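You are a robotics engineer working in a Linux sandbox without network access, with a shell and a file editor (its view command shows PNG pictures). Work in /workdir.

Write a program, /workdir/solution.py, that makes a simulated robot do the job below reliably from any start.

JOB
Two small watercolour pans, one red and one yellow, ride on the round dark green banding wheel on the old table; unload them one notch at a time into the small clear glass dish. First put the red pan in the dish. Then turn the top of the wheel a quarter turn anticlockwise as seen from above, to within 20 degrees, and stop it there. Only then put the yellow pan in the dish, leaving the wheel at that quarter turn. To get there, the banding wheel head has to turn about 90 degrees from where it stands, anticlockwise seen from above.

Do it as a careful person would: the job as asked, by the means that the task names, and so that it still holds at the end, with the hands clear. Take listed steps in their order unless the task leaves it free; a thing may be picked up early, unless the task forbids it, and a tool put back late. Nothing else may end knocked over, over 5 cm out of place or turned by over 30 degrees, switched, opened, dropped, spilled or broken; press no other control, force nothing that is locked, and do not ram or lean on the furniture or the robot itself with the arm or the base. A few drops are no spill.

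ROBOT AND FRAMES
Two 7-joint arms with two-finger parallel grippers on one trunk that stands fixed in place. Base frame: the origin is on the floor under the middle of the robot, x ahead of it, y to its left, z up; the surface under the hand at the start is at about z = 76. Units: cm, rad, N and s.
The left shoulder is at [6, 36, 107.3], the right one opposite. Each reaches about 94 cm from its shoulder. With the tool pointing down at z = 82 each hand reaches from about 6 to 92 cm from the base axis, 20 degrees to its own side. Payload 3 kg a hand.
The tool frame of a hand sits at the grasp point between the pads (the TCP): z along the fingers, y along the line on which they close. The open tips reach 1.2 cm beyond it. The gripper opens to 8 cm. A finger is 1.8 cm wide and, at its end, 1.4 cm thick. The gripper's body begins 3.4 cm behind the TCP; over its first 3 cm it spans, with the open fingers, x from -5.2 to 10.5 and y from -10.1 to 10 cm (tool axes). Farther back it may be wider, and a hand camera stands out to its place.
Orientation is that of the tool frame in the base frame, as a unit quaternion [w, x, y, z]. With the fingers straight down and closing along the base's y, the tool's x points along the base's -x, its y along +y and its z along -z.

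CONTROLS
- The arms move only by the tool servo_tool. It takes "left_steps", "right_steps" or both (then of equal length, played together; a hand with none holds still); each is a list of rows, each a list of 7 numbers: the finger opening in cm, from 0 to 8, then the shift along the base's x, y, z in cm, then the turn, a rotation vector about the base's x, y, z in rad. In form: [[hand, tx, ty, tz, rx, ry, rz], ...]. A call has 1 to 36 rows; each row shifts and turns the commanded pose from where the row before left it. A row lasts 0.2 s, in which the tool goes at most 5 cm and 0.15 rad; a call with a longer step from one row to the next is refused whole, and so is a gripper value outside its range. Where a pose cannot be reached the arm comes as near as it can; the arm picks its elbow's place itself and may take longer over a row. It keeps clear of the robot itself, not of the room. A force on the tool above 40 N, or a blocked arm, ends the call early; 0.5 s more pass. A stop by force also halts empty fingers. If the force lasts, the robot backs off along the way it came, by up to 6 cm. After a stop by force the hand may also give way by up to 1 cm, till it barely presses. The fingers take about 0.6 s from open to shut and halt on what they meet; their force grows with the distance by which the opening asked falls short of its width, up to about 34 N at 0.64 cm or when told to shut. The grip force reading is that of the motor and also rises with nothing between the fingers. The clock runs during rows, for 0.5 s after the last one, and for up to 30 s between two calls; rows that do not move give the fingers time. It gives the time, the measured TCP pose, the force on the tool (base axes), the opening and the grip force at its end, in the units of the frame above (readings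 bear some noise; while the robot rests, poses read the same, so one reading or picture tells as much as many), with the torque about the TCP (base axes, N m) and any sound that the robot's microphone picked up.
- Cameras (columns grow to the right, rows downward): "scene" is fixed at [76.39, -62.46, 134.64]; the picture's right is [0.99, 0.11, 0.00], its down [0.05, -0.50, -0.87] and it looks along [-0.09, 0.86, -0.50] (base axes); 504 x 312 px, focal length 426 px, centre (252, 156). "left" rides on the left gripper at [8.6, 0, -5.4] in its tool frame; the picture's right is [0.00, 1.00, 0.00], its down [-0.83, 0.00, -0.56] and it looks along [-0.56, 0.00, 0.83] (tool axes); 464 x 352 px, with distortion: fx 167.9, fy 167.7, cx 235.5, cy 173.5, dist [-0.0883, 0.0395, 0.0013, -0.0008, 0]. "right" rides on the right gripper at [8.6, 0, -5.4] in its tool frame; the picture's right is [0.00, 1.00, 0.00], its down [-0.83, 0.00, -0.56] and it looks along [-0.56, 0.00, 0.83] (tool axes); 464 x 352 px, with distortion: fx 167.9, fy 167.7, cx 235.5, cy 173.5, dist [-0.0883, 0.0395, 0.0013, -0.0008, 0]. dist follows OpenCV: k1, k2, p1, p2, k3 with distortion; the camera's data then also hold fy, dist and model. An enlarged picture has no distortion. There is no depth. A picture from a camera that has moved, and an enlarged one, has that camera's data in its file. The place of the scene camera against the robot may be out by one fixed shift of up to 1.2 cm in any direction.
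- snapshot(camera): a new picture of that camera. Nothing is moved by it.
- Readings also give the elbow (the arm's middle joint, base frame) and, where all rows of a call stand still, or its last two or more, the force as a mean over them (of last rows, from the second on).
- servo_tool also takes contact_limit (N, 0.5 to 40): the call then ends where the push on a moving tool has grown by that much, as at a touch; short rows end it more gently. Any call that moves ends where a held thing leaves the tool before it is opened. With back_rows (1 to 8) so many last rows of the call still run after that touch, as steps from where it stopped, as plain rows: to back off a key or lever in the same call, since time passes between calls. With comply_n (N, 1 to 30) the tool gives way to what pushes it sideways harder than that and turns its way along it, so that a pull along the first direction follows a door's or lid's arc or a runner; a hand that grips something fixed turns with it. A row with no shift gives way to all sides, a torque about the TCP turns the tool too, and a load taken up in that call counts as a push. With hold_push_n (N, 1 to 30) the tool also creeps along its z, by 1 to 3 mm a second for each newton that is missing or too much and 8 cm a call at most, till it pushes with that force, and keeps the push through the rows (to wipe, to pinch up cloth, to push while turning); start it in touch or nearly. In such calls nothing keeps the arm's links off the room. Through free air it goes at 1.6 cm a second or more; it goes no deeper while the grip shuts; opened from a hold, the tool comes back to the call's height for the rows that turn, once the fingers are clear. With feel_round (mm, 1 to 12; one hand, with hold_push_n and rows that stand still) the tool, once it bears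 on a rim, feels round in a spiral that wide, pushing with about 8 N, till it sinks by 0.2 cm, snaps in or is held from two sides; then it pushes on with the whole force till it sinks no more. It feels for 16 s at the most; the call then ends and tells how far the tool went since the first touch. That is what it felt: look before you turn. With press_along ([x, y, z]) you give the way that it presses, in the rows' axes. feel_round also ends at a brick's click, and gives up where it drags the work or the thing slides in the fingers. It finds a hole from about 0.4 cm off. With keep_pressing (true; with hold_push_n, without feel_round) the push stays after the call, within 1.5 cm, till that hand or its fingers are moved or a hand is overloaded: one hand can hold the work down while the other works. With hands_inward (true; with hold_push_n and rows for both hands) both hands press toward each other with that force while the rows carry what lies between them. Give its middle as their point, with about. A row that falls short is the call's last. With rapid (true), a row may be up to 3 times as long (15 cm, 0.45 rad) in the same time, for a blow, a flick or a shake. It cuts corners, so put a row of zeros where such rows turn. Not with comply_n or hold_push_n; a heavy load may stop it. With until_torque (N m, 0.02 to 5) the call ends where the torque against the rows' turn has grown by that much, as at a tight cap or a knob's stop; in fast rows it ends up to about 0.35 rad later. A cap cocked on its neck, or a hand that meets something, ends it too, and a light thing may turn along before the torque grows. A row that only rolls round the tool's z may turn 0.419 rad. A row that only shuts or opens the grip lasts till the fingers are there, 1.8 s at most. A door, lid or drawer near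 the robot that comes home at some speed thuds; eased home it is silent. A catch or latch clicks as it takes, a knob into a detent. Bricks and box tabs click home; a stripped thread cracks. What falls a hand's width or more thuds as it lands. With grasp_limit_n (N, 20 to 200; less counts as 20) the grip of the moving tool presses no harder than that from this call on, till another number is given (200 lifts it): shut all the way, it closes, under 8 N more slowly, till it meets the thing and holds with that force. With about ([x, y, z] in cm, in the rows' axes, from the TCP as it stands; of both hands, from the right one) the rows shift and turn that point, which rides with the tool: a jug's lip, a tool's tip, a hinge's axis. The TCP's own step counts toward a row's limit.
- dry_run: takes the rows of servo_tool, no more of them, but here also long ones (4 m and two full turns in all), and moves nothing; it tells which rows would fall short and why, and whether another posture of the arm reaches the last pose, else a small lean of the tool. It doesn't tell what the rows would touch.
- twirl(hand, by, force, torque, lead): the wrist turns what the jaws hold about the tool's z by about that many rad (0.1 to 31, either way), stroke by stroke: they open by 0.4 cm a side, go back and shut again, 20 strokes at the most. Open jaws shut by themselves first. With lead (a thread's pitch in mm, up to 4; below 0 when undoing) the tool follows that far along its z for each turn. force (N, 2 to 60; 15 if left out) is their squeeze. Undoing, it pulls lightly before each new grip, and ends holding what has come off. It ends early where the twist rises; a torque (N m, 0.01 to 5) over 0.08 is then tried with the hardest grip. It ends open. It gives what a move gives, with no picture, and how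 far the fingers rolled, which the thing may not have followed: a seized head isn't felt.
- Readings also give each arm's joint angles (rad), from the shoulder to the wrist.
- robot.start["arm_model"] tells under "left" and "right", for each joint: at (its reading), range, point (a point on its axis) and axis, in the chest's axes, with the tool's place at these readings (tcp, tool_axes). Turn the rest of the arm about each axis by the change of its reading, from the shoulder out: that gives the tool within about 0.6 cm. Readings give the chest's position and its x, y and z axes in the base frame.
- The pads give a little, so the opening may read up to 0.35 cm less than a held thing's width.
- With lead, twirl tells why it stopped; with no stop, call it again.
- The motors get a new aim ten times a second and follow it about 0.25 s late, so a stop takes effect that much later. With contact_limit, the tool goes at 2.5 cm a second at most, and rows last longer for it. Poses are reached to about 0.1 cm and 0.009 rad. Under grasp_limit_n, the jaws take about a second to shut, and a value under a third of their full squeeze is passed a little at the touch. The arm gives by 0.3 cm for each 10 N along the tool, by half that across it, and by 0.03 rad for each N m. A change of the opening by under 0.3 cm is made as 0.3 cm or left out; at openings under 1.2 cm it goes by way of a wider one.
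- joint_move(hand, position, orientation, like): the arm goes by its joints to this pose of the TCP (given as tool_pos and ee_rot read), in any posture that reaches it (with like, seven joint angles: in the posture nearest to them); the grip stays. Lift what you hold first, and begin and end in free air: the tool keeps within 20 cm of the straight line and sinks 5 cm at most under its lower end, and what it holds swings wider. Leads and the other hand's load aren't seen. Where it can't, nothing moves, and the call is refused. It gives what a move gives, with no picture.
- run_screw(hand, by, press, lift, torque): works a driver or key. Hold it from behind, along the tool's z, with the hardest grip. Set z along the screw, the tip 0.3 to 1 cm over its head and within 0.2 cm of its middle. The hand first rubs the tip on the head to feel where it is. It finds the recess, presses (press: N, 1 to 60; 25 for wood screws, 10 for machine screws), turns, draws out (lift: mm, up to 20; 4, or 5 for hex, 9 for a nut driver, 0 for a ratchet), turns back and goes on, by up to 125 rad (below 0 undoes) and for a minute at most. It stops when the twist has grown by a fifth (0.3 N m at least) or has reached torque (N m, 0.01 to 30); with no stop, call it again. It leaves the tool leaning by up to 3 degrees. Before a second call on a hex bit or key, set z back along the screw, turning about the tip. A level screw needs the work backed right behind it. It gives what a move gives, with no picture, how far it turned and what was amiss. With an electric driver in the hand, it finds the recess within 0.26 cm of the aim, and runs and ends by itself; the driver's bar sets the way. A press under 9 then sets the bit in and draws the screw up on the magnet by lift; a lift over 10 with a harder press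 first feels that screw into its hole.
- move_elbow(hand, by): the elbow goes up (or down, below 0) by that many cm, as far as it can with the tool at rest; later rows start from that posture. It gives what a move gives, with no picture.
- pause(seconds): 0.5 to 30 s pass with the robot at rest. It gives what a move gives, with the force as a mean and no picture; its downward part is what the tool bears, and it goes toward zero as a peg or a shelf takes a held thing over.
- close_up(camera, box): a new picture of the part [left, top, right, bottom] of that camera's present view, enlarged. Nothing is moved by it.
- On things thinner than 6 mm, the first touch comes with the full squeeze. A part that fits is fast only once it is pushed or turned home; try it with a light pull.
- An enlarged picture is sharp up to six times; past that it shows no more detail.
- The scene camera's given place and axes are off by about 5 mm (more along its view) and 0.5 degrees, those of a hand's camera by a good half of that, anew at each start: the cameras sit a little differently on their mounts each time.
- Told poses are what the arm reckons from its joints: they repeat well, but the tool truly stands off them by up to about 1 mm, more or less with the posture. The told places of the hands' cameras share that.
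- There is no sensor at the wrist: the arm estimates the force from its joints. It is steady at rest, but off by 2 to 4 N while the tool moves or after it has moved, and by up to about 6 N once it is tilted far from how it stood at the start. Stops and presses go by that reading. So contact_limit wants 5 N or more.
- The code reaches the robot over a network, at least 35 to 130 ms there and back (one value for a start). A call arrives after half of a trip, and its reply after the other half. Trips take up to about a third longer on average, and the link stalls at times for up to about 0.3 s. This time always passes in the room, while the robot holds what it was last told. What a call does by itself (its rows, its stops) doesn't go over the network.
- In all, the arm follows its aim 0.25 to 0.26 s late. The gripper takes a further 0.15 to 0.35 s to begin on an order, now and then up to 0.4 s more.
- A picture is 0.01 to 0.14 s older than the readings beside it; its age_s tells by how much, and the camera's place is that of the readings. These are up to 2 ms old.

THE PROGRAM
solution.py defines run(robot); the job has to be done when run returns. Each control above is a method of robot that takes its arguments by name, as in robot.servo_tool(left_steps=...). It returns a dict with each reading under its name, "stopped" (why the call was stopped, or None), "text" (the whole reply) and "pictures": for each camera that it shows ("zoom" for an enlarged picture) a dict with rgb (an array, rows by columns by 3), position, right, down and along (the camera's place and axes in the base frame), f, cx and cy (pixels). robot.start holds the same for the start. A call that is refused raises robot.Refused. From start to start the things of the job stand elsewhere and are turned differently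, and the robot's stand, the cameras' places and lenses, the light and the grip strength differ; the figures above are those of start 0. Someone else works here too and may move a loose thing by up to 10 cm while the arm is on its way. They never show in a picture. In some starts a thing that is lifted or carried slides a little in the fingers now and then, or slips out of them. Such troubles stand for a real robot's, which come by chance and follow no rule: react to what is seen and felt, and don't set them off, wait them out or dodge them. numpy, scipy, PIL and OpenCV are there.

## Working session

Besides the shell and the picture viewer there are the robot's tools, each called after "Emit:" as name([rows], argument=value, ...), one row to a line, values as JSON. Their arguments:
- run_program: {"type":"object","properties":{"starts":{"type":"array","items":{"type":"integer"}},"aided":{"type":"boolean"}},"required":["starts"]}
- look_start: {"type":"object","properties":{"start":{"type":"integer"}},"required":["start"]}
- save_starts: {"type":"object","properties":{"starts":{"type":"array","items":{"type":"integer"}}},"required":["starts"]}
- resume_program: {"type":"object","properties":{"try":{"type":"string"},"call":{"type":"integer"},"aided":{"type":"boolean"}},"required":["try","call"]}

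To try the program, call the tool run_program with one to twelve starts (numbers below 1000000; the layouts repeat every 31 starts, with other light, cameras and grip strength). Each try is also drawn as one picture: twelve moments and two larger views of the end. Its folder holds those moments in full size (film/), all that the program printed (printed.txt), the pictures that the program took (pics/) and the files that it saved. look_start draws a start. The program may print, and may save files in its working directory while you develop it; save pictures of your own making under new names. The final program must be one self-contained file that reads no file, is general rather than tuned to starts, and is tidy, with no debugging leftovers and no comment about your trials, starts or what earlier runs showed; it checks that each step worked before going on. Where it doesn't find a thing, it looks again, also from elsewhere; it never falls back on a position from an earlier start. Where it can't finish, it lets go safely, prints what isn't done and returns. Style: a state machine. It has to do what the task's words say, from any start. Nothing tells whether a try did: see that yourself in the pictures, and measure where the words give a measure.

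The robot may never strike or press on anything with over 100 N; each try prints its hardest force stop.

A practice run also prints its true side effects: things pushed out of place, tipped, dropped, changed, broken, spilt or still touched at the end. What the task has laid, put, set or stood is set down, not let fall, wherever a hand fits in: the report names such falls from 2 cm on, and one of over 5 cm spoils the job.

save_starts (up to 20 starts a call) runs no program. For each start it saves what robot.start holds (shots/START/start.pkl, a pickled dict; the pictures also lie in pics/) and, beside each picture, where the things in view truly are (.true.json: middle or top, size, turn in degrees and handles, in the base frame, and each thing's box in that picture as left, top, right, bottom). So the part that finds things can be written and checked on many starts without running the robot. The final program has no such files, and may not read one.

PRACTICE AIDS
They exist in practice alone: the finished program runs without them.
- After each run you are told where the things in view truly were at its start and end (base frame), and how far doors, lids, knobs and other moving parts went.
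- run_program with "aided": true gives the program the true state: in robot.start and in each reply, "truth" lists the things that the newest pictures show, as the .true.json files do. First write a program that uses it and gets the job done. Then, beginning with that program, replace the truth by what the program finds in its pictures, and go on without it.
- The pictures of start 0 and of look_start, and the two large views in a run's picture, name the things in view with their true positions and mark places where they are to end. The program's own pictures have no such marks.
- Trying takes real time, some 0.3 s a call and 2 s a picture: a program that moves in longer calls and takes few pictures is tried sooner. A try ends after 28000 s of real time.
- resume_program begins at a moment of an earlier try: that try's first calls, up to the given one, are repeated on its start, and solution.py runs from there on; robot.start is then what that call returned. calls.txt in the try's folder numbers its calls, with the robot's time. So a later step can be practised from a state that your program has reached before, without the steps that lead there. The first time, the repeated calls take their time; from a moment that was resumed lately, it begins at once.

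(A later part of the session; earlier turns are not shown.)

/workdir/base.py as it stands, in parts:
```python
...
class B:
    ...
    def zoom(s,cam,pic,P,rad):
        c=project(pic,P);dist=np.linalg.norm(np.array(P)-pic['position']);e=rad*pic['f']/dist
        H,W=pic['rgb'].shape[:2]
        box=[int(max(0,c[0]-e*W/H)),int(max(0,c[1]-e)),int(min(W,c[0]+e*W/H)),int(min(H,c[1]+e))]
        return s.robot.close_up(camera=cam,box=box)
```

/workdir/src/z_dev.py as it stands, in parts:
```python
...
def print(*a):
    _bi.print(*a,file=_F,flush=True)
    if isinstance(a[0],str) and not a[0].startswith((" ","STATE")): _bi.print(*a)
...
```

Emit:
run_program(starts=[222,223,224,225,226,227,228,229,230], aided=false)

```text
start 222: the program ran to its end; ended at 134 s after 71 calls; force stops 0; side effects: none; picture: runs/020_start222/film.png
truly, at the start (base frame, cm): watercolour pan middle [81.3, 4.5, 85.5], turned -104.0 degrees; small glass dish middle [65.7, -12.3, 78.1], turned -146.0 degrees; banding wheel head middle [87.0, 8.0, 84.3], turned to 0.0 degrees (shut 0.0, open 360.0); watercolour pan middle [84.7, 13.4, 85.5], turned 91.0 degrees; tall beaded vase middle [91.3, 34.0, 97.5], turned 180.0 degrees; terracotta vase middle [84.8, 48.0, 95.3], turned 180.0 degrees; slim vase middle [79.4, 56.5, 88.2], turned 180.0 degrees; dried flower bunch middle [99.1, -30.1, 99.9], turned 180.0 degrees; banding wheel middle [87.0, 8.0, 79.1], turned 180.0 degrees
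truly, at the end (base frame, cm): watercolour pan middle [66.9, -13.3, 77.1], turned -128.0 degrees; small glass dish middle [65.6, -12.2, 78.1], turned -147.0 degrees; banding wheel head middle [87.0, 8.0, 84.3], turned to 88.5 degrees (shut 0.0, open 360.0); watercolour pan middle [64.4, -11.2, 77.1], turned 140.0 degrees
truly, parts that move: banding wheel head turns from 0 (shut) to 360 (open) degrees: 0 at the start, -1.1 to 90.5 on the way, 88.5 at the end; far table drawer slides from 0 (shut) to 312 (open) mm: 0 at the start, 0 to 0 on the way, 0 at the end
Both pans are in the dish; the wheel is turned by 89 degrees.

start 223: the program ran to its end; ended at 162 s after 85 calls; force stops 0; side effects: none; picture: runs/020_start223/film.png
truly, at the start (base frame, cm): watercolour pan middle [80.4, 6.5, 85.5], turned 90.0 degrees; small glass dish middle [73.9, -16.8, 78.1], turned 107.0 degrees; banding wheel head middle [87.0, 8.0, 84.3], turned to 0.0 degrees (shut 0.0, open 360.0); watercolour pan middle [88.2, 5.0, 85.5], turned 44.0 degrees; terracotta vase middle [84.8, 48.0, 95.3], turned 180.0 degrees; tall beaded vase middle [91.3, 34.0, 97.5], turned 180.0 degrees
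truly, at the end (base frame, cm): watercolour pan middle [74.8, -18.0, 77.1], turned 55.0 degrees; small glass dish middle [73.7, -16.9, 78.1], turned 110.0 degrees; banding wheel head middle [87.0, 8.0, 84.3], turned to 88.7 degrees (shut 0.0, open 360.0); watercolour pan middle [72.4, -16.1, 77.1], turned 144.0 degrees
truly, parts that move: banding wheel head turns from 0 (shut) to 360 (open) degrees: 0 at the start, -0.2 to 88.8 on the way, 88.7 at the end; far table drawer slides from 0 (shut) to 312 (open) mm: 0 at the start, 0 to 0 on the way, 0 at the end; near table drawer slides from 0 (shut) to 312 (open) mm: 0 at the start, 0 to 0 on the way, 0 at the end
Both pans are in the dish; the wheel is turned by 89 degrees.

start 224: the program ran to its end; ended at 129 s after 70 calls; force stops 0; side effects: none; picture: runs/020_start224/film.png
truly, at the start (base frame, cm): watercolour pan middle [79.8, 8.1, 85.5], turned -32.0 degrees; small glass dish middle [64.6, -12.0, 78.1], turned 149.0 degrees; banding wheel head middle [82.0, 13.0, 84.3], turned to 0.0 degrees (shut 0.0, open 360.0); watercolour pan middle [81.7, 16.7, 85.5], turned -111.0 degrees; tall beaded vase middle [86.3, 39.0, 97.5], turned -180.0 degrees; terracotta vase middle [79.8, 53.0, 95.3], turned -180.0 degrees; dried flower bunch middle [94.1, -25.1, 99.9], turned 180.0 degrees; grey urn middle [93.1, -25.0, 89.7], turned -180.0 degrees; slim vase middle [74.4, 61.5, 88.2], turned -180.0 degrees; banding wheel middle [82.0, 13.0, 79.1], turned 180.0 degrees; wide saucer middle [94.6, -25.0, 77.4], turned -180.0 degrees
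truly, at the end (base frame, cm): watercolour pan middle [65.8, -12.8, 77.1], turned -40.0 degrees; small glass dish middle [64.6, -11.9, 78.1], turned 148.0 degrees; banding wheel head middle [82.0, 13.0, 84.3], turned to 88.3 degrees (shut 0.0, open 360.0); watercolour pan middle [63.7, -11.1, 77.1], turned -40.0 degrees; terracotta vase middle [79.8, 53.0, 95.3], turned -180.0 degrees
truly, parts that move: banding wheel head turns from 0 (shut) to 360 (open) degrees: 0 at the start, -0.5 to 89.5 on the way, 88.3 at the end
Both pans are in the dish; the wheel is turned by 88 degrees.

start 225: the program ran to its end; ended at 130 s after 69 calls; force stops 0; side effects: none; picture: runs/020_start225/film.png
truly, at the start (base frame, cm): watercolour pan middle [77.2, 13.0, 85.5], turned -90.0 degrees; small glass dish middle [60.5, -11.0, 78.1], turned 116.0 degrees; banding wheel head middle [82.0, 13.0, 84.3], turned to 0.0 degrees (shut 0.0, open 360.0); watercolour pan middle [84.7, 9.4, 85.5], turned 106.0 degrees; dried flower bunch middle [94.1, -25.1, 99.9], turned 180.0 degrees; tall beaded vase middle [86.3, 39.0, 97.5], turned -180.0 degrees; grey urn middle [93.1, -25.0, 89.7], turned -180.0 degrees; terracotta vase middle [79.8, 53.0, 95.3], turned -180.0 degrees; banding wheel middle [82.0, 13.0, 79.1], turned 180.0 degrees; slim vase middle [74.4, 61.5, 88.2], turned -180.0 degrees; wide saucer middle [94.6, -25.0, 77.4], turned -180.0 degrees
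truly, at the end (base frame, cm): watercolour pan middle [62.1, -11.1, 77.1], turned 0.0 degrees; small glass dish middle [60.5, -10.9, 78.1], turned 115.0 degrees; banding wheel head middle [82.0, 13.0, 84.3], turned to 88.5 degrees (shut 0.0, open 360.0); watercolour pan middle [59.1, -10.9, 77.1], turned 179.0 degrees; terracotta vase middle [79.8, 53.0, 95.3], turned -180.0 degrees
truly, parts that move: banding wheel head turns from 0 (shut) to 360 (open) degrees: 0 at the start, -1 to 89.7 on the way, 88.5 at the end; far table drawer slides from 0 (shut) to 312 (open) mm: 0 at the start, 0 to 0 on the way, 0 at the end
Both pans are in the dish; the wheel is turned by 89 degrees.

start 226: the program ran to its end; ended at 125 s after 67 calls; force stops 0; side effects: none; picture: runs/020_start226/film.png
truly, at the start (base frame, cm): watercolour pan middle [79.4, 17.2, 85.5], turned -5.0 degrees; small glass dish middle [64.9, 3.4, 78.1], turned 101.0 degrees; banding wheel head middle [82.0, 18.0, 84.3], turned to 0.0 degrees (shut 0.0, open 360.0); watercolour pan middle [84.6, 25.0, 85.5], turned 62.0 degrees; dried flower bunch middle [94.1, -20.1, 99.9], turned 180.0 degrees; grey urn middle [93.1, -20.0, 89.7], turned -180.0 degrees
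truly, at the end (base frame, cm): watercolour pan middle [66.7, 3.1, 77.1], turned -9.0 degrees; small glass dish middle [64.9, 3.4, 78.1], turned 101.0 degrees; banding wheel head middle [82.0, 18.0, 84.3], turned to 89.4 degrees (shut 0.0, open 360.0); watercolour pan middle [63.9, 3.6, 77.1], turned 171.0 degrees; paper strip middle [31.0, -64.8, 80.0], its own corners [[43.9, -60.3, 80.1], [17.9, -60.8, 80.1], [18.1, -69.3, 80.1], [44.1, -68.8, 80.0]], 100% lying open
truly, parts that move: banding wheel head turns from 0 (shut) to 360 (open) degrees: 0 at the start, -0.5 to 90.3 on the way, 89.4 at the end; near table drawer slides from 0 (shut) to 312 (open) mm: 0 at the start, 0 to 0 on the way, 0 at the end
Both pans are in the dish; the wheel is turned by 89 degrees.

start 227: the program ran to its end; ended at 124 s after 68 calls; force stops 0; side effects: none; picture: runs/020_start227/film.png
truly, at the start (base frame, cm): watercolour pan middle [79.4, 8.9, 85.5], turned 12.0 degrees; small glass dish middle [70.2, -15.5, 78.1], turned -134.0 degrees; banding wheel head middle [82.0, 13.0, 84.3], turned to 0.0 degrees (shut 0.0, open 360.0); watercolour pan middle [85.5, 8.1, 85.5], turned -1.0 degrees; dried flower bunch middle [94.1, -25.1, 99.9], turned 180.0 degrees; tall beaded vase middle [86.3, 39.0, 97.5], turned 180.0 degrees; terracotta vase middle [79.8, 53.0, 95.3], turned 180.0 degrees; grey urn middle [93.1, -25.0, 89.7], turned 180.0 degrees; slim vase middle [74.4, 61.5, 88.2], turned 180.0 degrees; banding wheel middle [82.0, 13.0, 79.1], turned 180.0 degrees; wide saucer middle [94.5, -25.0, 77.4], turned 180.0 degrees
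truly, at the end (base frame, cm): watercolour pan middle [71.4, -16.5, 77.1], turned -39.0 degrees; small glass dish middle [70.2, -15.5, 78.1], turned -134.0 degrees; banding wheel head middle [82.0, 13.0, 84.3], turned to 89.2 degrees (shut 0.0, open 360.0); watercolour pan middle [68.8, -14.6, 77.1], turned 54.0 degrees; terracotta vase middle [79.8, 53.0, 95.3], turned 180.0 degrees
truly, parts that move: banding wheel head turns from 0 (shut) to 360 (open) degrees: 0 at the start, -0.8 to 89.8 on the way, 89.2 at the end
Both pans are in the dish; the wheel is turned by 89 degrees.

start 228: the program ran to its end; ended at 120 s after 65 calls; force stops 0; side effects: none; picture: runs/020_start228/film.png
truly, at the start (base frame, cm): watercolour pan middle [76.5, 10.6, 85.5], turned 129.0 degrees; small glass dish middle [65.4, 0.1, 78.1], turned 11.0 degrees; banding wheel head middle [82.0, 13.0, 84.3], turned to 0.0 degrees (shut 0.0, open 360.0); watercolour pan middle [88.1, 15.1, 85.5], turned -157.0 degrees; tall beaded vase middle [86.3, 39.0, 97.5], turned 180.0 degrees; dried flower bunch middle [94.1, -25.1, 99.9], turned 180.0 degrees; terracotta vase middle [79.8, 53.0, 95.3], turned 180.0 degrees; grey urn middle [93.1, -25.0, 89.7], turned 180.0 degrees; slim vase middle [74.4, 61.5, 88.2], turned 180.0 degrees; banding wheel middle [82.0, 13.0, 79.1], turned 180.0 degrees
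truly, at the end (base frame, cm): watercolour pan middle [67.2, 0.1, 77.1], turned 178.0 degrees; small glass dish middle [65.4, 0.0, 78.1], turned 12.0 degrees; banding wheel head middle [82.0, 13.0, 84.3], turned to 88.5 degrees (shut 0.0, open 360.0); watercolour pan middle [64.5, 0.0, 77.1], turned -1.0 degrees; terracotta vase middle [79.8, 53.0, 95.3], turned 180.0 degrees
truly, parts that move: banding wheel head turns from 0 (shut) to 360 (open) degrees: 0 at the start, -0.4 to 89.5 on the way, 88.5 at the end
Both pans are in the dish; the wheel is turned by 88 degrees.

start 229: the program ran to its end; ended at 127 s after 70 calls; force stops 0; side effects: none; picture: runs/020_start229/film.png
truly, at the start (base frame, cm): watercolour pan middle [77.3, 10.1, 85.5], turned -108.0 degrees; small glass dish middle [67.6, -7.4, 78.1], turned 174.0 degrees; banding wheel head middle [82.0, 13.0, 84.3], turned to 0.0 degrees (shut 0.0, open 360.0); watercolour pan middle [83.0, 10.6, 85.5], turned -78.0 degrees; tall beaded vase middle [86.3, 39.0, 97.5], turned 180.0 degrees; terracotta vase middle [79.8, 53.0, 95.3], turned 180.0 degrees; banding wheel middle [82.0, 13.0, 79.1], turned 180.0 degrees; dried flower bunch middle [94.1, -25.1, 99.9], turned 180.0 degrees; slim vase middle [74.4, 61.5, 88.2], turned 180.0 degrees; grey urn middle [93.1, -25.0, 89.7], turned 180.0 degrees
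truly, at the end (base frame, cm): watercolour pan middle [68.7, -8.6, 77.1], turned -135.0 degrees; small glass dish middle [67.5, -7.4, 78.1], turned 174.0 degrees; banding wheel head middle [82.0, 13.0, 84.3], turned to 89.8 degrees (shut 0.0, open 360.0); watercolour pan middle [66.2, -6.1, 77.1], turned -45.0 degrees; terracotta vase middle [79.8, 53.0, 95.3], turned 180.0 degrees
truly, parts that move: banding wheel head turns from 0 (shut) to 360 (open) degrees: 0 at the start, 0 to 89.9 on the way, 89.8 at the end
Both pans are in the dish; the wheel is turned by 90 degrees.

start 230: the program ran to its end; ended at 121 s after 68 calls; force stops 0; side effects: none; picture: runs/020_start230/film.png
truly, at the start (base frame, cm): watercolour pan middle [80.3, 15.1, 85.5], turned -140.0 degrees; small glass dish middle [66.9, -4.9, 78.1], turned -28.0 degrees; banding wheel head middle [82.0, 13.0, 84.3], turned to 0.0 degrees (shut 0.0, open 360.0); watercolour pan middle [85.9, 17.0, 85.5], turned -27.0 degrees; dried flower bunch middle [94.1, -25.1, 99.9], turned 180.0 degrees; grey urn middle [93.1, -25.0, 89.7], turned 180.0 degrees; tall beaded vase middle [86.3, 39.0, 97.5], turned 180.0 degrees; terracotta vase middle [79.8, 53.0, 95.3], turned 180.0 degrees
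truly, at the end (base frame, cm): watercolour pan middle [68.2, -6.2, 77.1], turned 137.0 degrees; small glass dish middle [66.9, -5.0, 78.1], turned -28.0 degrees; banding wheel head middle [82.0, 13.0, 84.3], turned to 89.8 degrees (shut 0.0, open 360.0); watercolour pan middle [65.8, -3.8, 77.1], turned 45.0 degrees; terracotta vase middle [79.8, 53.0, 95.3], turned 180.0 degrees
truly, parts that move: banding wheel head turns from 0 (shut) to 360 (open) degrees: 0 at the start, -0.4 to 90.6 on the way, 89.8 at the end
Both pans are in the dish; the wheel is turned by 90 degrees.
```

View /workdir/runs/019_start217/film.png

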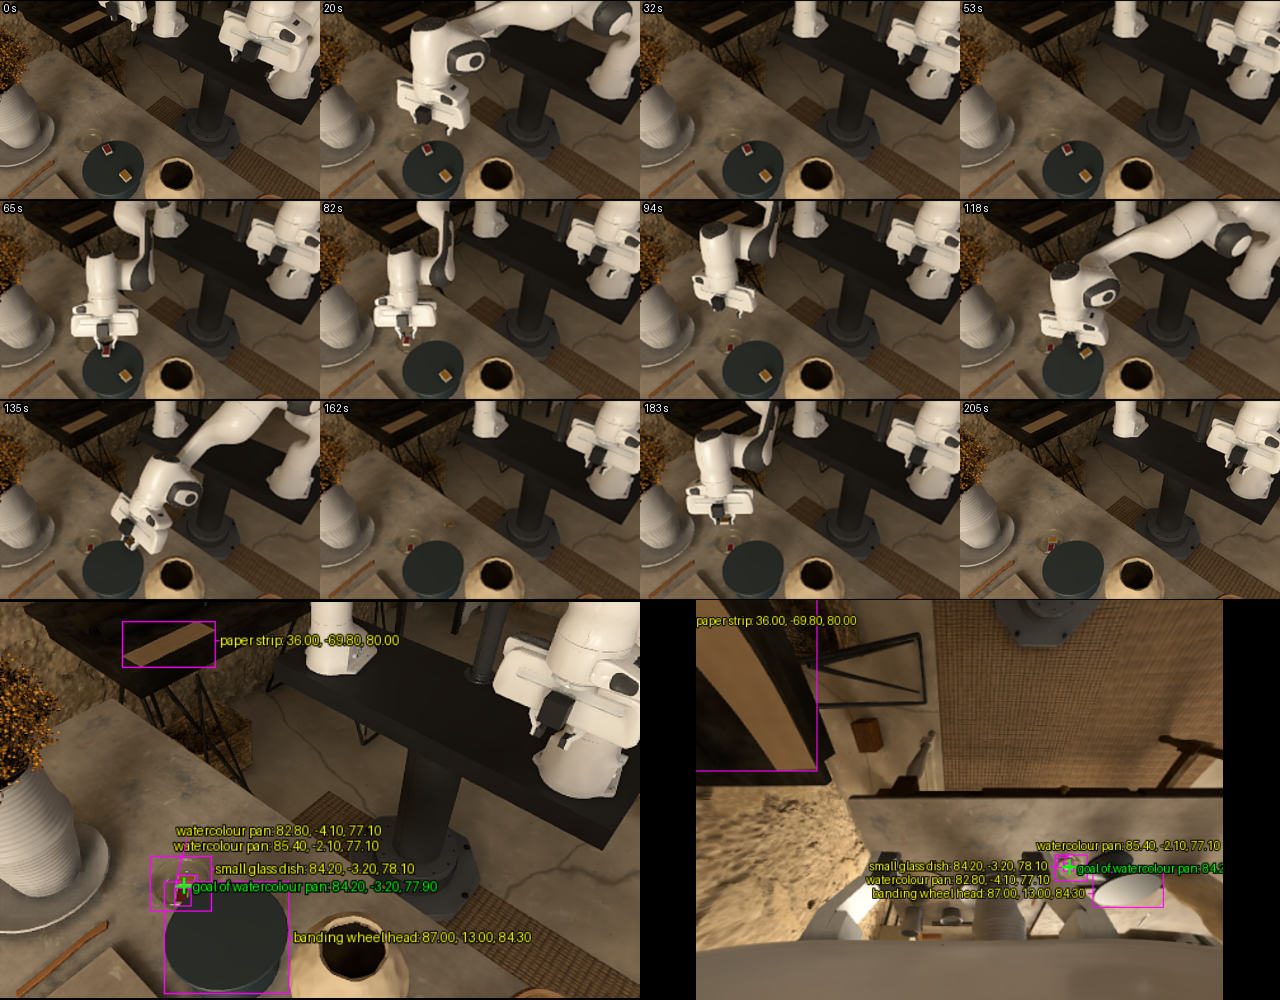

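View /workdir/runs/020_start223/film.png

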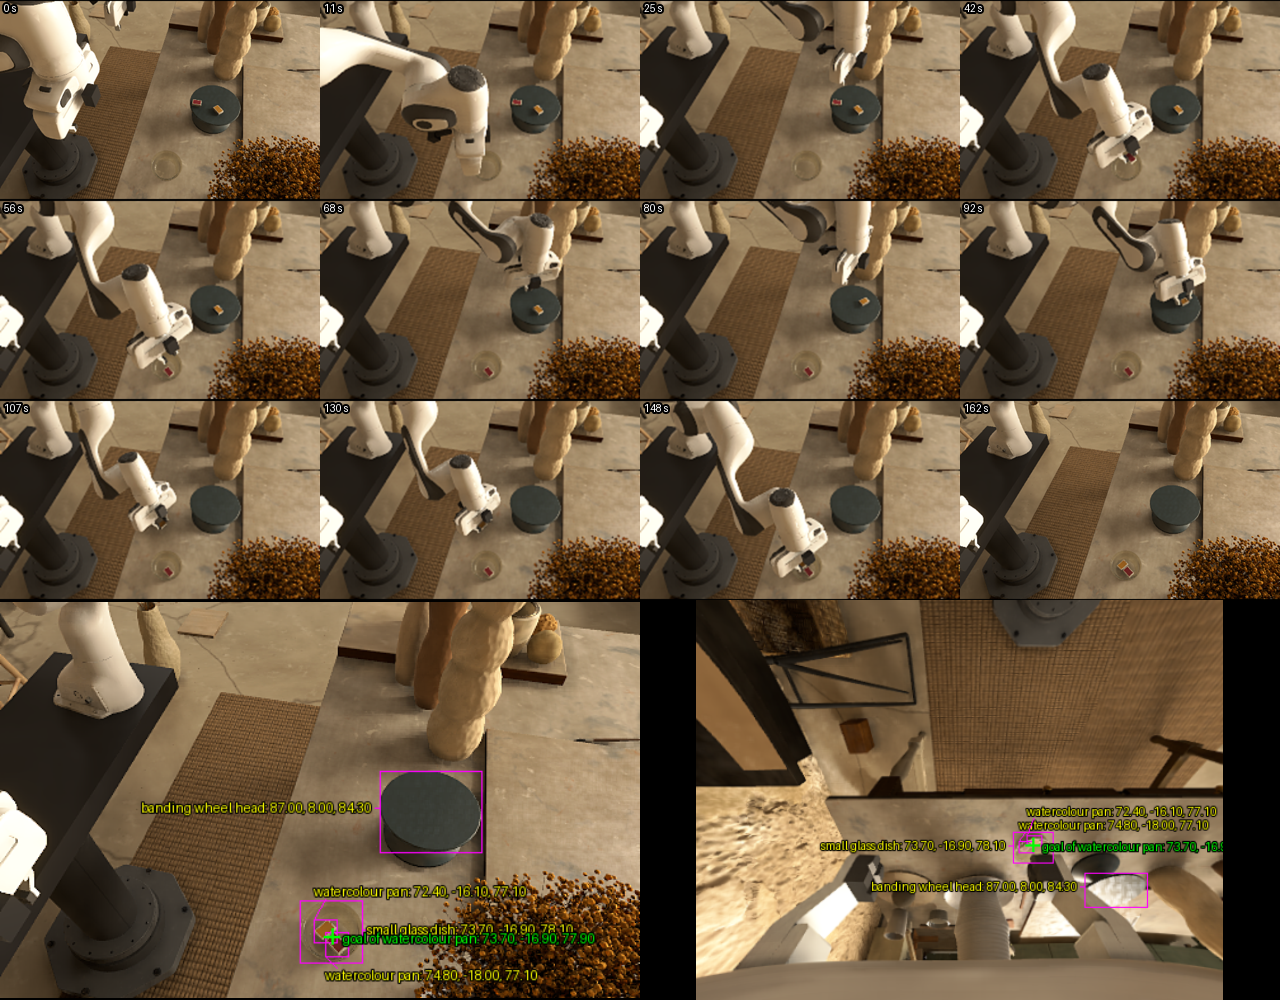

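```bash
cd /workdir && cat runs/0{18,19,20}_start*/printed.txt | sed 's/[0-9]\+ degrees/N degrees/' | sort | uniq -c; for d in runs/0{18,19,20}_start*; do cmp -s $d/solution.py solution.py || echo differs $d; done; ls runs/020_start223/film runs/020_start223/pics | head -70
```

```text
     31 Both pans are in the dish; the wheel is turned by N degrees.
runs/020_start223/film:
00_0s.png
01_11s.png
02_25s.png
03_42s.png
04_56s.png
05_68s.png
06_80s.png
07_92s.png
08_107s.png
09_130s.png
10_148s.png
11_162s.png

runs/020_start223/pics:
000_left.json
000_left.png
000_right.json
000_right.png
000_scene.json
000_scene.png
004_zoom.json
004_zoom.png
006_zoom.json
006_zoom.png
009_zoom.json
009_zoom.png
013_zoom.json
013_zoom.png
015_zoom.json
015_zoom.png
018_zoom.json
018_zoom.png
020_zoom.json
020_zoom.png
023_zoom.json
023_zoom.png
031_zoom.json
031_zoom.png
034_zoom.json
034_zoom.png
043_zoom.json
043_zoom.png
046_zoom.json
046_zoom.png
049_zoom.json
049_zoom.png
059_zoom.json
059_zoom.png
061_zoom.json
061_zoom.png
079_zoom.json
079_zoom.png
081_zoom.json
081_zoom.png
085_zoom.json
085_zoom.png
094_zoom.json
094_zoom.png
097_zoom.json
097_zoom.png
106_zoom.json
106_zoom.png
```

```bash
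cd /workdir && for d in runs/0{18,19,20}_start*; do awk -v d=$d '{t=$2; if (t-p>7) printf "%s call %s gap %.1f\n", d, $1, t-p; p=t}' $d/calls.txt; done; sed -n 12,26p runs/019_start217/calls.txt; cat test_plan.py | head -60
```

```text
12 23.4 s close_up
13 25.8 s servo_tool
14 25.9 s close_up
15 27.2 s servo_tool
16 27.3 s close_up
17 32.5 s servo_tool
18 37.8 s servo_tool
19 37.9 s close_up
20 40.0 s servo_tool
21 44.1 s servo_tool
22 48.5 s servo_tool
23 48.6 s close_up
24 53.5 s servo_tool
25 58.9 s servo_tool
26 58.9 s close_up
import pickle,time,sys
exec(''.join(open(f'src/{f}.py').read() for f in('a_head','b_view','b_vision','c_plan','d_arm','e_job')))
from tab2 import load
class Rb: pass
def setup(s):
    rb=Rb();rb.start=pickle.load(open(f'shots/{s}/start.pkl','rb'));th=load(s)
    J=Job(rb)
    J.wheel=np.array([t for t in th if t['name']=='banding wheel head'][0]['centre'][:2])
    J.dish=np.array([t for t in th if 'dish' in t['name']][0]['centre'][:2])
    ps=sorted([t for t in th if 'pan' in t['name']],key=lambda t:t['centre'][0])
    return J,*[Pan(np.array(t['centre'][:2]),np.radians(t['yaw']+90),85) for t in ps]
if __name__=='__main__':
  for s in map(int,sys.argv[1:]) if sys.argv[1:] else range(31):
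    J,red,yel=setup(s);w,di=J.wheel,J.dish
    y2=yel.turned_about(w,QUARTER)
    t0=time.time();o=f'{s:2d}'
    for J.colour,J.pan,J.riders in(('red',red,{'yellow':yel}),('yellow',y2,{})):
      for leg in range(2):
        plans={a:J.plan_transfer(a,J.pan) for a in(J.left,J.right)}
        able=[a for a in plans if plans[a][0] is not None]
        if not able: o+=' NO GRASP';break
        J.arm=a=min(able,key=lambda arm: plans[arm][0].cost + (min(plans[arm][1].cost,8) if plans[arm][1] else 8))
        g,r=plans[a];h=hold_of(J.pan,g,g.width)
        o+=f' | {a.name[0]} g {np.degrees(g.lean):3.0f}/{np.degrees(a.twist(J.pan.xy,g.yaw)):3.0f} w{g.width} ld{(J.pan.xy-g.position[:2])@unit(g.yaw):4.1f}'
        if J.better_taken_afresh(r):
            J.visits['pass_on',J.colour]+=1
            o+=f' RELAY({r.flaw if r else 9:.1f})';xy=J.table_spots()[0];J.pan=Pan(xy,a.bearing(xy)+J.pan.yaw-g.yaw,76);continue
        p=Pan(r.position[:2]+(h.points@r.axes.T).mean(0)[:2],r.yaw+J.pan.yaw-g.yaw,76.6)
        o+=f' r {np.degrees(r.lean):3.0f}/{np.degrees(r.yaw-a.bearing(di)):3.0f} fall {r.position[2]+(h.points@r.axes.T).mean(0)[2]-77.1:.1f} off {distance(p.xy,di):.1f}'
        if 'red' in J.delivered: o+=f" gap {J.delivered['red'].gap(p.points()[:,:2]).min():.1f}"
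        J.delivered[J.colour]=p;break
    print(o,f'{time.time()-t0:.0f}s',flush=True)
```

```bash
cd /workdir && ls runs/019_start217/pics/*zoom.png | head -12 | xargs -n1 basename | tr '\n' ' ' && python3 - <<'E'
import glob
from PIL import Image
fs=sorted(glob.glob('/workdir/runs/019_start217/pics/*zoom.png'))[6:10]
ims=[Image.open(f).convert('RGB') for f in fs]
w,h=ims[0].size
M=Image.new('RGB',(2*w,2*h))
for i,im in enumerate(ims): M.paste(im.resize((w,h)),((i%2)*w,(i//2)*h))
M.save('/workdir/v/m217.png');print(fs,w,h)
E
```

```text
004_zoom.png 006_zoom.png 009_zoom.png 013_zoom.png 015_zoom.png 018_zoom.png 020_zoom.png 025_zoom.png 030_zoom.png 035_zoom.png 042_zoom.png 046_zoom.png ['/workdir/runs/019_start217/pics/020_zoom.png', '/workdir/runs/019_start217/pics/025_zoom.png', '/workdir/runs/019_start217/pics/030_zoom.png', '/workdir/runs/019_start217/pics/035_zoom.png'] 464 354
```

View /workdir/v/m217.png

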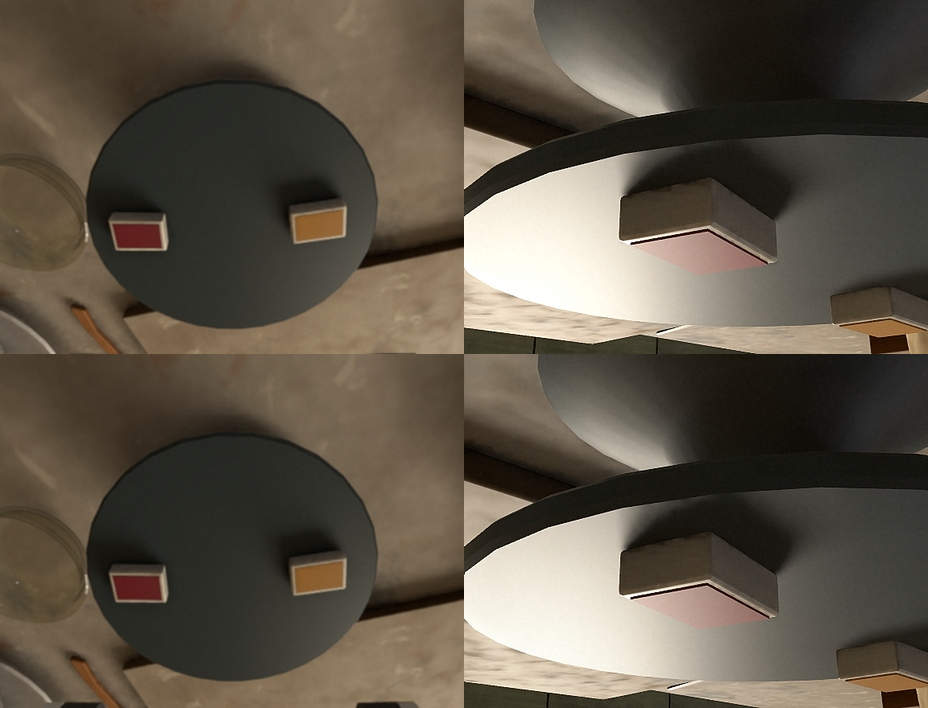

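Emit:
run_program(starts=[4711,18230,73519,120044,255801,391177,468092,540365,677713,702958,839421,965034], aided=false)

```text
start 4711: the program ran to its end; ended at 137 s after 70 calls; force stops 0; side effects: none; picture: runs/021_start4711/film.png
truly, at the start (base frame, cm): watercolour pan middle [78.3, 13.1, 85.5], turned -53.0 degrees; small glass dish middle [71.6, 1.2, 78.1], turned -41.0 degrees; banding wheel head middle [82.0, 18.0, 84.3], turned to 0.0 degrees (shut 0.0, open 360.0); watercolour pan middle [85.9, 17.0, 85.5], turned 176.0 degrees; dried flower bunch middle [94.1, -20.1, 99.9], turned 180.0 degrees; terracotta vase middle [79.8, 58.0, 95.3], turned 180.0 degrees; tall beaded vase middle [86.3, 44.0, 97.5], turned 180.0 degrees; grey urn middle [93.1, -20.0, 89.7], turned 180.0 degrees; slim vase middle [74.4, 66.5, 88.2], turned 180.0 degrees
truly, at the end (base frame, cm): watercolour pan middle [71.5, -0.5, 77.1], turned -88.0 degrees; small glass dish middle [71.5, 1.1, 78.1], turned -41.0 degrees; banding wheel head middle [82.0, 18.0, 84.3], turned to 89.3 degrees (shut 0.0, open 360.0); watercolour pan middle [71.5, 2.9, 77.1], turned -178.0 degrees; paper strip middle [31.0, -64.8, 80.0], its own corners [[43.9, -60.3, 80.1], [17.9, -60.8, 80.1], [18.0, -69.3, 80.1], [44.0, -68.8, 80.0]], 100% lying open
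truly, parts that move: banding wheel head turns from 0 (shut) to 360 (open) degrees: 0 at the start, -0.5 to 89.6 on the way, 89.3 at the end
Both pans are in the dish; the wheel is turned by 89 degrees.

start 18230: the program ran to its end; ended at 135 s after 70 calls; force stops 0; side effects: none; picture: runs/021_start18230/film.png
truly, at the start (base frame, cm): watercolour pan middle [84.9, 8.9, 85.5], turned -115.0 degrees; small glass dish middle [68.8, -16.4, 78.1], turned 78.0 degrees; banding wheel head middle [87.0, 8.0, 84.3], turned to 0.0 degrees (shut 0.0, open 360.0); watercolour pan middle [91.6, 7.7, 85.5], turned -172.0 degrees; tall beaded vase middle [91.3, 34.0, 97.5], turned 180.0 degrees; terracotta vase middle [84.8, 48.0, 95.3], turned 180.0 degrees; banding wheel middle [87.0, 8.0, 79.1], turned 180.0 degrees; slim vase middle [79.4, 56.5, 88.2], turned 180.0 degrees
truly, at the end (base frame, cm): watercolour pan middle [69.9, -17.5, 77.1], turned -130.0 degrees; small glass dish middle [68.8, -16.4, 78.1], turned 78.0 degrees; banding wheel head middle [87.0, 8.0, 84.3], turned to 89.7 degrees (shut 0.0, open 360.0); watercolour pan middle [67.5, -15.4, 77.1], turned -130.0 degrees
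truly, parts that move: banding wheel head turns from 0 (shut) to 360 (open) degrees: 0 at the start, 0 to 90.3 on the way, 89.7 at the end
Both pans are in the dish; the wheel is turned by 90 degrees.

start 73519: the program ran to its end; ended at 132 s after 71 calls; force stops 0; side effects: none; picture: runs/021_start73519/film.png
truly, at the start (base frame, cm): watercolour pan middle [78.0, 8.6, 85.5], turned -63.0 degrees; small glass dish middle [62.4, -5.2, 78.1], turned 93.0 degrees; banding wheel head middle [82.0, 13.0, 84.3], turned to 0.0 degrees (shut 0.0, open 360.0); watercolour pan middle [85.7, 11.6, 85.5], turned 17.0 degrees; tall beaded vase middle [86.3, 39.0, 97.5], turned 180.0 degrees; dried flower bunch middle [94.1, -25.1, 99.9], turned 180.0 degrees; terracotta vase middle [79.8, 53.0, 95.3], turned 180.0 degrees; far table drawer middle [74.5, -7.5, 67.7], slid to 0.0 (shut 0.0, open 31.2); grey urn middle [93.1, -25.0, 89.7], turned 180.0 degrees
truly, at the end (base frame, cm): watercolour pan middle [63.8, -6.0, 77.1], turned -27.0 degrees; small glass dish middle [62.4, -5.3, 78.1], turned 93.0 degrees; banding wheel head middle [82.0, 13.0, 84.3], turned to 88.6 degrees (shut 0.0, open 360.0); watercolour pan middle [60.9, -4.6, 77.1], turned 65.0 degrees; terracotta vase middle [79.8, 53.0, 95.3], turned 180.0 degrees
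truly, parts that move: banding wheel head turns from 0 (shut) to 360 (open) degrees: 0 at the start, -0.6 to 89.1 on the way, 88.6 at the end; far table drawer slides from 0 (shut) to 312 (open) mm: 0 at the start, 0 to 0 on the way, 0 at the end; near table drawer slides from 0 (shut) to 312 (open) mm: 0 at the start, 0 to 0 on the way, 0 at the end
Both pans are in the dish; the wheel is turned by 89 degrees.

start 120044: the program ran to its end; ended at 120 s after 67 calls; force stops 0; side effects: none; picture: runs/021_start120044/film.png
truly, at the start (base frame, cm): watercolour pan middle [77.3, 10.1, 85.5], turned -108.0 degrees; small glass dish middle [67.6, -7.4, 78.1], turned 174.0 degrees; banding wheel head middle [82.0, 13.0, 84.3], turned to 0.0 degrees (shut 0.0, open 360.0); watercolour pan middle [83.0, 10.6, 85.5], turned -78.0 degrees; dried flower bunch middle [94.1, -25.1, 99.9], turned 180.0 degrees; grey urn middle [93.1, -25.0, 89.7], turned 180.0 degrees; tall beaded vase middle [86.3, 39.0, 97.5], turned 180.0 degrees; far table drawer middle [74.5, -7.5, 67.7], slid to 0.0 (shut 0.0, open 31.2); wide saucer middle [94.5, -25.0, 77.4], turned 180.0 degrees; terracotta vase middle [79.8, 53.0, 95.3], turned 180.0 degrees; banding wheel middle [82.0, 13.0, 79.1], turned 180.0 degrees
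truly, at the end (base frame, cm): watercolour pan middle [68.7, -8.7, 77.1], turned -134.0 degrees; small glass dish middle [67.5, -7.4, 78.1], turned 175.0 degrees; banding wheel head middle [82.0, 13.0, 84.3], turned to 88.7 degrees (shut 0.0, open 360.0); watercolour pan middle [66.4, -6.4, 77.1], turned -46.0 degrees; terracotta vase middle [79.8, 53.0, 95.3], turned 180.0 degrees
truly, parts that move: banding wheel head turns from 0 (shut) to 360 (open) degrees: 0 at the start, -0.2 to 89.5 on the way, 88.7 at the end; far table drawer slides from 0 (shut) to 312 (open) mm: 0 at the start, 0 to 0 on the way, 0 at the end; near table drawer slides from 0 (shut) to 312 (open) mm: 0 at the start, 0 to 0 on the way, 0 at the end
Both pans are in the dish; the wheel is turned by 89 degrees.

start 255801: the program ran to its end; ended at 124 s after 65 calls; force stops 0; side effects: none; picture: runs/021_start255801/film.png
truly, at the start (base frame, cm): watercolour pan middle [82.2, 8.0, 85.5], turned -90.0 degrees; small glass dish middle [71.0, -14.3, 78.1], turned 51.0 degrees; banding wheel head middle [87.0, 8.0, 84.3], turned to 0.0 degrees (shut 0.0, open 360.0); watercolour pan middle [92.5, 9.9, 85.5], turned 20.0 degrees; tall beaded vase middle [91.3, 34.0, 97.5], turned 180.0 degrees; terracotta vase middle [84.8, 48.0, 95.3], turned 180.0 degrees
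truly, at the end (base frame, cm): watercolour pan middle [72.1, -15.5, 77.1], turned -138.0 degrees; small glass dish middle [71.0, -14.3, 78.1], turned 51.0 degrees; banding wheel head middle [87.0, 8.0, 84.3], turned to 90.6 degrees (shut 0.0, open 360.0); watercolour pan middle [70.0, -13.0, 77.1], turned 41.0 degrees
truly, parts that move: banding wheel head turns from 0 (shut) to 360 (open) degrees: 0 at the start, -0.1 to 90.9 on the way, 90.6 at the end; far table drawer slides from 0 (shut) to 312 (open) mm: 0 at the start, 0 to 0 on the way, 0 at the end; near table drawer slides from 0 (shut) to 312 (open) mm: 0 at the start, 0 to 0 on the way, 0 at the end
Both pans are in the dish; the wheel is turned by 90 degrees.

start 391177: the program ran to its end; ended at 123 s after 67 calls; force stops 0; side effects: none; picture: runs/021_start391177/film.png
truly, at the start (base frame, cm): watercolour pan middle [79.6, 8.5, 85.5], turned -132.0 degrees; small glass dish middle [67.3, -9.5, 78.1], turned 70.0 degrees; banding wheel head middle [82.0, 13.0, 84.3], turned to 0.0 degrees (shut 0.0, open 360.0); watercolour pan middle [88.6, 11.8, 85.5], turned -86.0 degrees; dried flower bunch middle [94.1, -25.1, 99.9], turned 180.0 degrees; grey urn middle [93.1, -25.0, 89.7], turned 180.0 degrees; tall beaded vase middle [86.3, 39.0, 97.5], turned 180.0 degrees; terracotta vase middle [79.8, 53.0, 95.3], turned 180.0 degrees; wide saucer middle [94.5, -25.0, 77.4], turned 180.0 degrees; far table drawer middle [74.5, -7.5, 67.7], slid to 0.0 (shut 0.0, open 31.2)
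truly, at the end (base frame, cm): watercolour pan middle [68.5, -10.6, 77.1], turned -136.0 degrees; small glass dish middle [67.3, -9.5, 78.1], turned 70.0 degrees; banding wheel head middle [82.0, 13.0, 84.3], turned to 89.5 degrees (shut 0.0, open 360.0); watercolour pan middle [66.0, -8.1, 77.1], turned -45.0 degrees; terracotta vase middle [79.8, 53.0, 95.3], turned 180.0 degrees
truly, parts that move: banding wheel head turns from 0 (shut) to 360 (open) degrees: 0 at the start, -0.6 to 89.8 on the way, 89.5 at the end; far table drawer slides from 0 (shut) to 312 (open) mm: 0 at the start, 0 to 0 on the way, 0 at the end; near table drawer slides from 0 (shut) to 312 (open) mm: 0 at the start, 0 to 0 on the way, 0 at the end
Both pans are in the dish; the wheel is turned by 89 degrees.

start 468092: the program ran to its end; ended at 127 s after 71 calls; force stops 0; side effects: none; picture: runs/021_start468092/film.png
truly, at the start (base frame, cm): watercolour pan middle [77.4, 14.3, 85.5], turned 45.0 degrees; small glass dish middle [71.0, -8.8, 78.1], turned -126.0 degrees; banding wheel head middle [82.0, 18.0, 84.3], turned to 0.0 degrees (shut 0.0, open 360.0); watercolour pan middle [83.7, 19.8, 85.5], turned -166.0 degrees; tall beaded vase middle [86.3, 44.0, 97.5], turned 180.0 degrees; dried flower bunch middle [94.1, -20.1, 99.9], turned 180.0 degrees; terracotta vase middle [79.8, 58.0, 95.3], turned 180.0 degrees; banding wheel middle [82.0, 18.0, 79.1], turned 180.0 degrees; grey urn middle [93.1, -20.0, 89.7], turned 180.0 degrees
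truly, at the end (base frame, cm): watercolour pan middle [72.1, -10.1, 77.1], turned 46.0 degrees; small glass dish middle [71.0, -8.8, 78.1], turned -126.0 degrees; banding wheel head middle [82.0, 18.0, 84.3], turned to 88.6 degrees (shut 0.0, open 360.0); watercolour pan middle [69.9, -7.7, 77.1], turned -134.0 degrees; paper strip middle [31.0, -64.8, 80.0], its own corners [[43.9, -60.3, 80.1], [17.9, -60.8, 80.1], [18.0, -69.3, 80.1], [44.0, -68.8, 80.0]], 100% lying open
truly, parts that move: banding wheel head turns from 0 (shut) to 360 (open) degrees: 0 at the start, -0.4 to 89.7 on the way, 88.6 at the end
Both pans are in the dish; the wheel is turned by 89 degrees.

start 540365: the program ran to its end; ended at 122 s after 67 calls; force stops 0; side effects: none; picture: runs/021_start540365/film.png
truly, at the start (base frame, cm): watercolour pan middle [81.4, 15.7, 85.5], turned -37.0 degrees; small glass dish middle [68.4, -4.0, 78.1], turned 64.0 degrees; banding wheel head middle [87.0, 18.0, 84.3], turned to 0.0 degrees (shut 0.0, open 360.0); watercolour pan middle [87.0, 23.0, 85.5], turned 168.0 degrees; dried flower bunch middle [99.1, -20.1, 99.9], turned 180.0 degrees; grey urn middle [98.1, -20.0, 89.7], turned -180.0 degrees; tall beaded vase middle [91.3, 44.0, 97.5], turned -180.0 degrees; terracotta vase middle [84.8, 58.0, 95.3], turned -180.0 degrees; wide saucer middle [99.6, -20.0, 77.4], turned -180.0 degrees; slim vase middle [79.4, 66.5, 88.2], turned -180.0 degrees
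truly, at the end (base frame, cm): watercolour pan middle [69.1, -5.6, 77.1], turned -63.0 degrees; small glass dish middle [68.3, -4.1, 78.1], turned 63.0 degrees; banding wheel head middle [87.0, 18.0, 84.3], turned to 88.1 degrees (shut 0.0, open 360.0); watercolour pan middle [67.4, -2.6, 77.1], turned -152.0 degrees; paper strip middle [36.0, -64.8, 80.0], its own corners [[48.9, -60.3, 80.1], [22.9, -60.8, 80.1], [23.1, -69.3, 80.1], [49.1, -68.8, 80.0]], 100% lying open
truly, parts that move: banding wheel head turns from 0 (shut) to 360 (open) degrees: 0 at the start, -0.6 to 88.5 on the way, 88.1 at the end
Both pans are in the dish; the wheel is turned by 88 degrees.

start 677713: the program ran to its end; ended at 129 s after 72 calls; force stops 0; side effects: none; picture: runs/021_start677713/film.png
truly, at the start (base frame, cm): watercolour pan middle [76.5, 13.4, 85.5], turned -172.0 degrees; small glass dish middle [67.9, -10.1, 78.1], turned -19.0 degrees; banding wheel head middle [82.0, 18.0, 84.3], turned to 0.0 degrees (shut 0.0, open 360.0); watercolour pan middle [86.3, 15.2, 85.5], turned 55.0 degrees; dried flower bunch middle [94.1, -20.1, 99.9], turned 180.0 degrees; tall beaded vase middle [86.3, 44.0, 97.5], turned 180.0 degrees; grey urn middle [93.1, -20.0, 89.7], turned 180.0 degrees; terracotta vase middle [79.8, 58.0, 95.3], turned 180.0 degrees
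truly, at the end (base frame, cm): watercolour pan middle [69.4, -10.8, 77.1], turned 152.0 degrees; small glass dish middle [67.9, -10.0, 78.1], turned -19.0 degrees; banding wheel head middle [82.0, 18.0, 84.3], turned to 89.5 degrees (shut 0.0, open 360.0); watercolour pan middle [66.9, -9.5, 77.1], turned 153.0 degrees; paper strip middle [31.0, -64.8, 80.0], its own corners [[43.9, -60.3, 80.1], [17.9, -60.8, 80.1], [18.0, -69.3, 80.1], [44.0, -68.8, 80.0]], 100% lying open
truly, parts that move: banding wheel head turns from 0 (shut) to 360 (open) degrees: 0 at the start, -0.9 to 90 on the way, 89.5 at the end
Both pans are in the dish; the wheel is turned by 89 degrees.

start 702958: the program ran to its end; ended at 129 s after 70 calls; force stops 0; side effects: none; picture: runs/021_start702958/film.png
truly, at the start (base frame, cm): watercolour pan middle [84.9, 8.9, 85.5], turned -115.0 degrees; small glass dish middle [68.8, -16.4, 78.1], turned 78.0 degrees; banding wheel head middle [87.0, 8.0, 84.3], turned to 0.0 degrees (shut 0.0, open 360.0); watercolour pan middle [91.6, 7.7, 85.5], turned -172.0 degrees; dried flower bunch middle [99.1, -30.1, 99.9], turned 180.0 degrees
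truly, at the end (base frame, cm): watercolour pan middle [70.1, -17.5, 77.1], turned -129.0 degrees; small glass dish middle [68.8, -16.4, 78.1], turned 78.0 degrees; banding wheel head middle [87.0, 8.0, 84.3], turned to 86.0 degrees (shut 0.0, open 360.0); watercolour pan middle [67.6, -15.4, 77.1], turned -130.0 degrees
truly, parts that move: banding wheel head turns from 0 (shut) to 360 (open) degrees: 0 at the start, -1 to 87.9 on the way, 86 at the end; far table drawer slides from 0 (shut) to 312 (open) mm: 0 at the start, 0 to 0 on the way, 0 at the end; near table drawer slides from 0 (shut) to 312 (open) mm: 0 at the start, 0 to 0 on the way, 0 at the end
Both pans are in the dish; the wheel is turned by 88 degrees.

start 839421: the program ran to its end; ended at 125 s after 66 calls; force stops 0; side effects: none; picture: runs/021_start839421/film.png
truly, at the start (base frame, cm): watercolour pan middle [76.6, 12.5, 85.5], turned 159.0 degrees; small glass dish middle [64.3, -3.3, 78.1], turned -178.0 degrees; banding wheel head middle [82.0, 13.0, 84.3], turned to 0.0 degrees (shut 0.0, open 360.0); watercolour pan middle [79.0, 17.6, 85.5], turned -157.0 degrees; tall beaded vase middle [86.3, 39.0, 97.5], turned 180.0 degrees; terracotta vase middle [79.8, 53.0, 95.3], turned 180.0 degrees; dried flower bunch middle [94.1, -25.1, 99.9], turned 180.0 degrees
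truly, at the end (base frame, cm): watercolour pan middle [65.5, -4.5, 77.1], turned 136.0 degrees; small glass dish middle [64.3, -3.3, 78.1], turned -178.0 degrees; banding wheel head middle [82.0, 13.0, 84.3], turned to 88.6 degrees (shut 0.0, open 360.0); watercolour pan middle [63.5, -2.5, 77.1], turned -44.0 degrees; terracotta vase middle [79.8, 53.0, 95.3], turned 180.0 degrees
truly, parts that move: banding wheel head turns from 0 (shut) to 360 (open) degrees: 0 at the start, -0.6 to 88.6 on the way, 88.6 at the end; near table drawer slides from 0 (shut) to 312 (open) mm: 0 at the start, 0 to 0 on the way, 0 at the end
Both pans are in the dish; the wheel is turned by 88 degrees.

start 965034: the program ran to its end; ended at 122 s after 65 calls; force stops 0; side effects: none; picture: runs/021_start965034/film.png
truly, at the start (base frame, cm): watercolour pan middle [81.4, 15.7, 85.5], turned -37.0 degrees; small glass dish middle [68.4, -4.0, 78.1], turned 64.0 degrees; banding wheel head middle [87.0, 18.0, 84.3], turned to 0.0 degrees (shut 0.0, open 360.0); watercolour pan middle [87.0, 23.0, 85.5], turned 168.0 degrees
truly, at the end (base frame, cm): watercolour pan middle [69.1, -5.5, 77.1], turned -62.0 degrees; small glass dish middle [68.4, -4.0, 78.1], turned 64.0 degrees; banding wheel head middle [87.0, 18.0, 84.3], turned to 87.9 degrees (shut 0.0, open 360.0); watercolour pan middle [67.7, -2.5, 77.1], turned -153.0 degrees; paper strip middle [36.0, -64.8, 80.0], its own corners [[48.9, -60.3, 80.1], [22.9, -60.8, 80.1], [23.1, -69.3, 80.1], [49.1, -68.8, 80.0]], 100% lying open
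truly, parts that move: banding wheel head turns from 0 (shut) to 360 (open) degrees: 0 at the start, -1 to 88.3 on the way, 87.9 at the end; far table drawer slides from 0 (shut) to 312 (open) mm: 0 at the start, 0 to 0 on the way, 0 at the end; near table drawer slides from 0 (shut) to 312 (open) mm: 0 at the start, 0 to 0 on the way, 0 at the end
Both pans are in the dish; the wheel is turned by 88 degrees.
```

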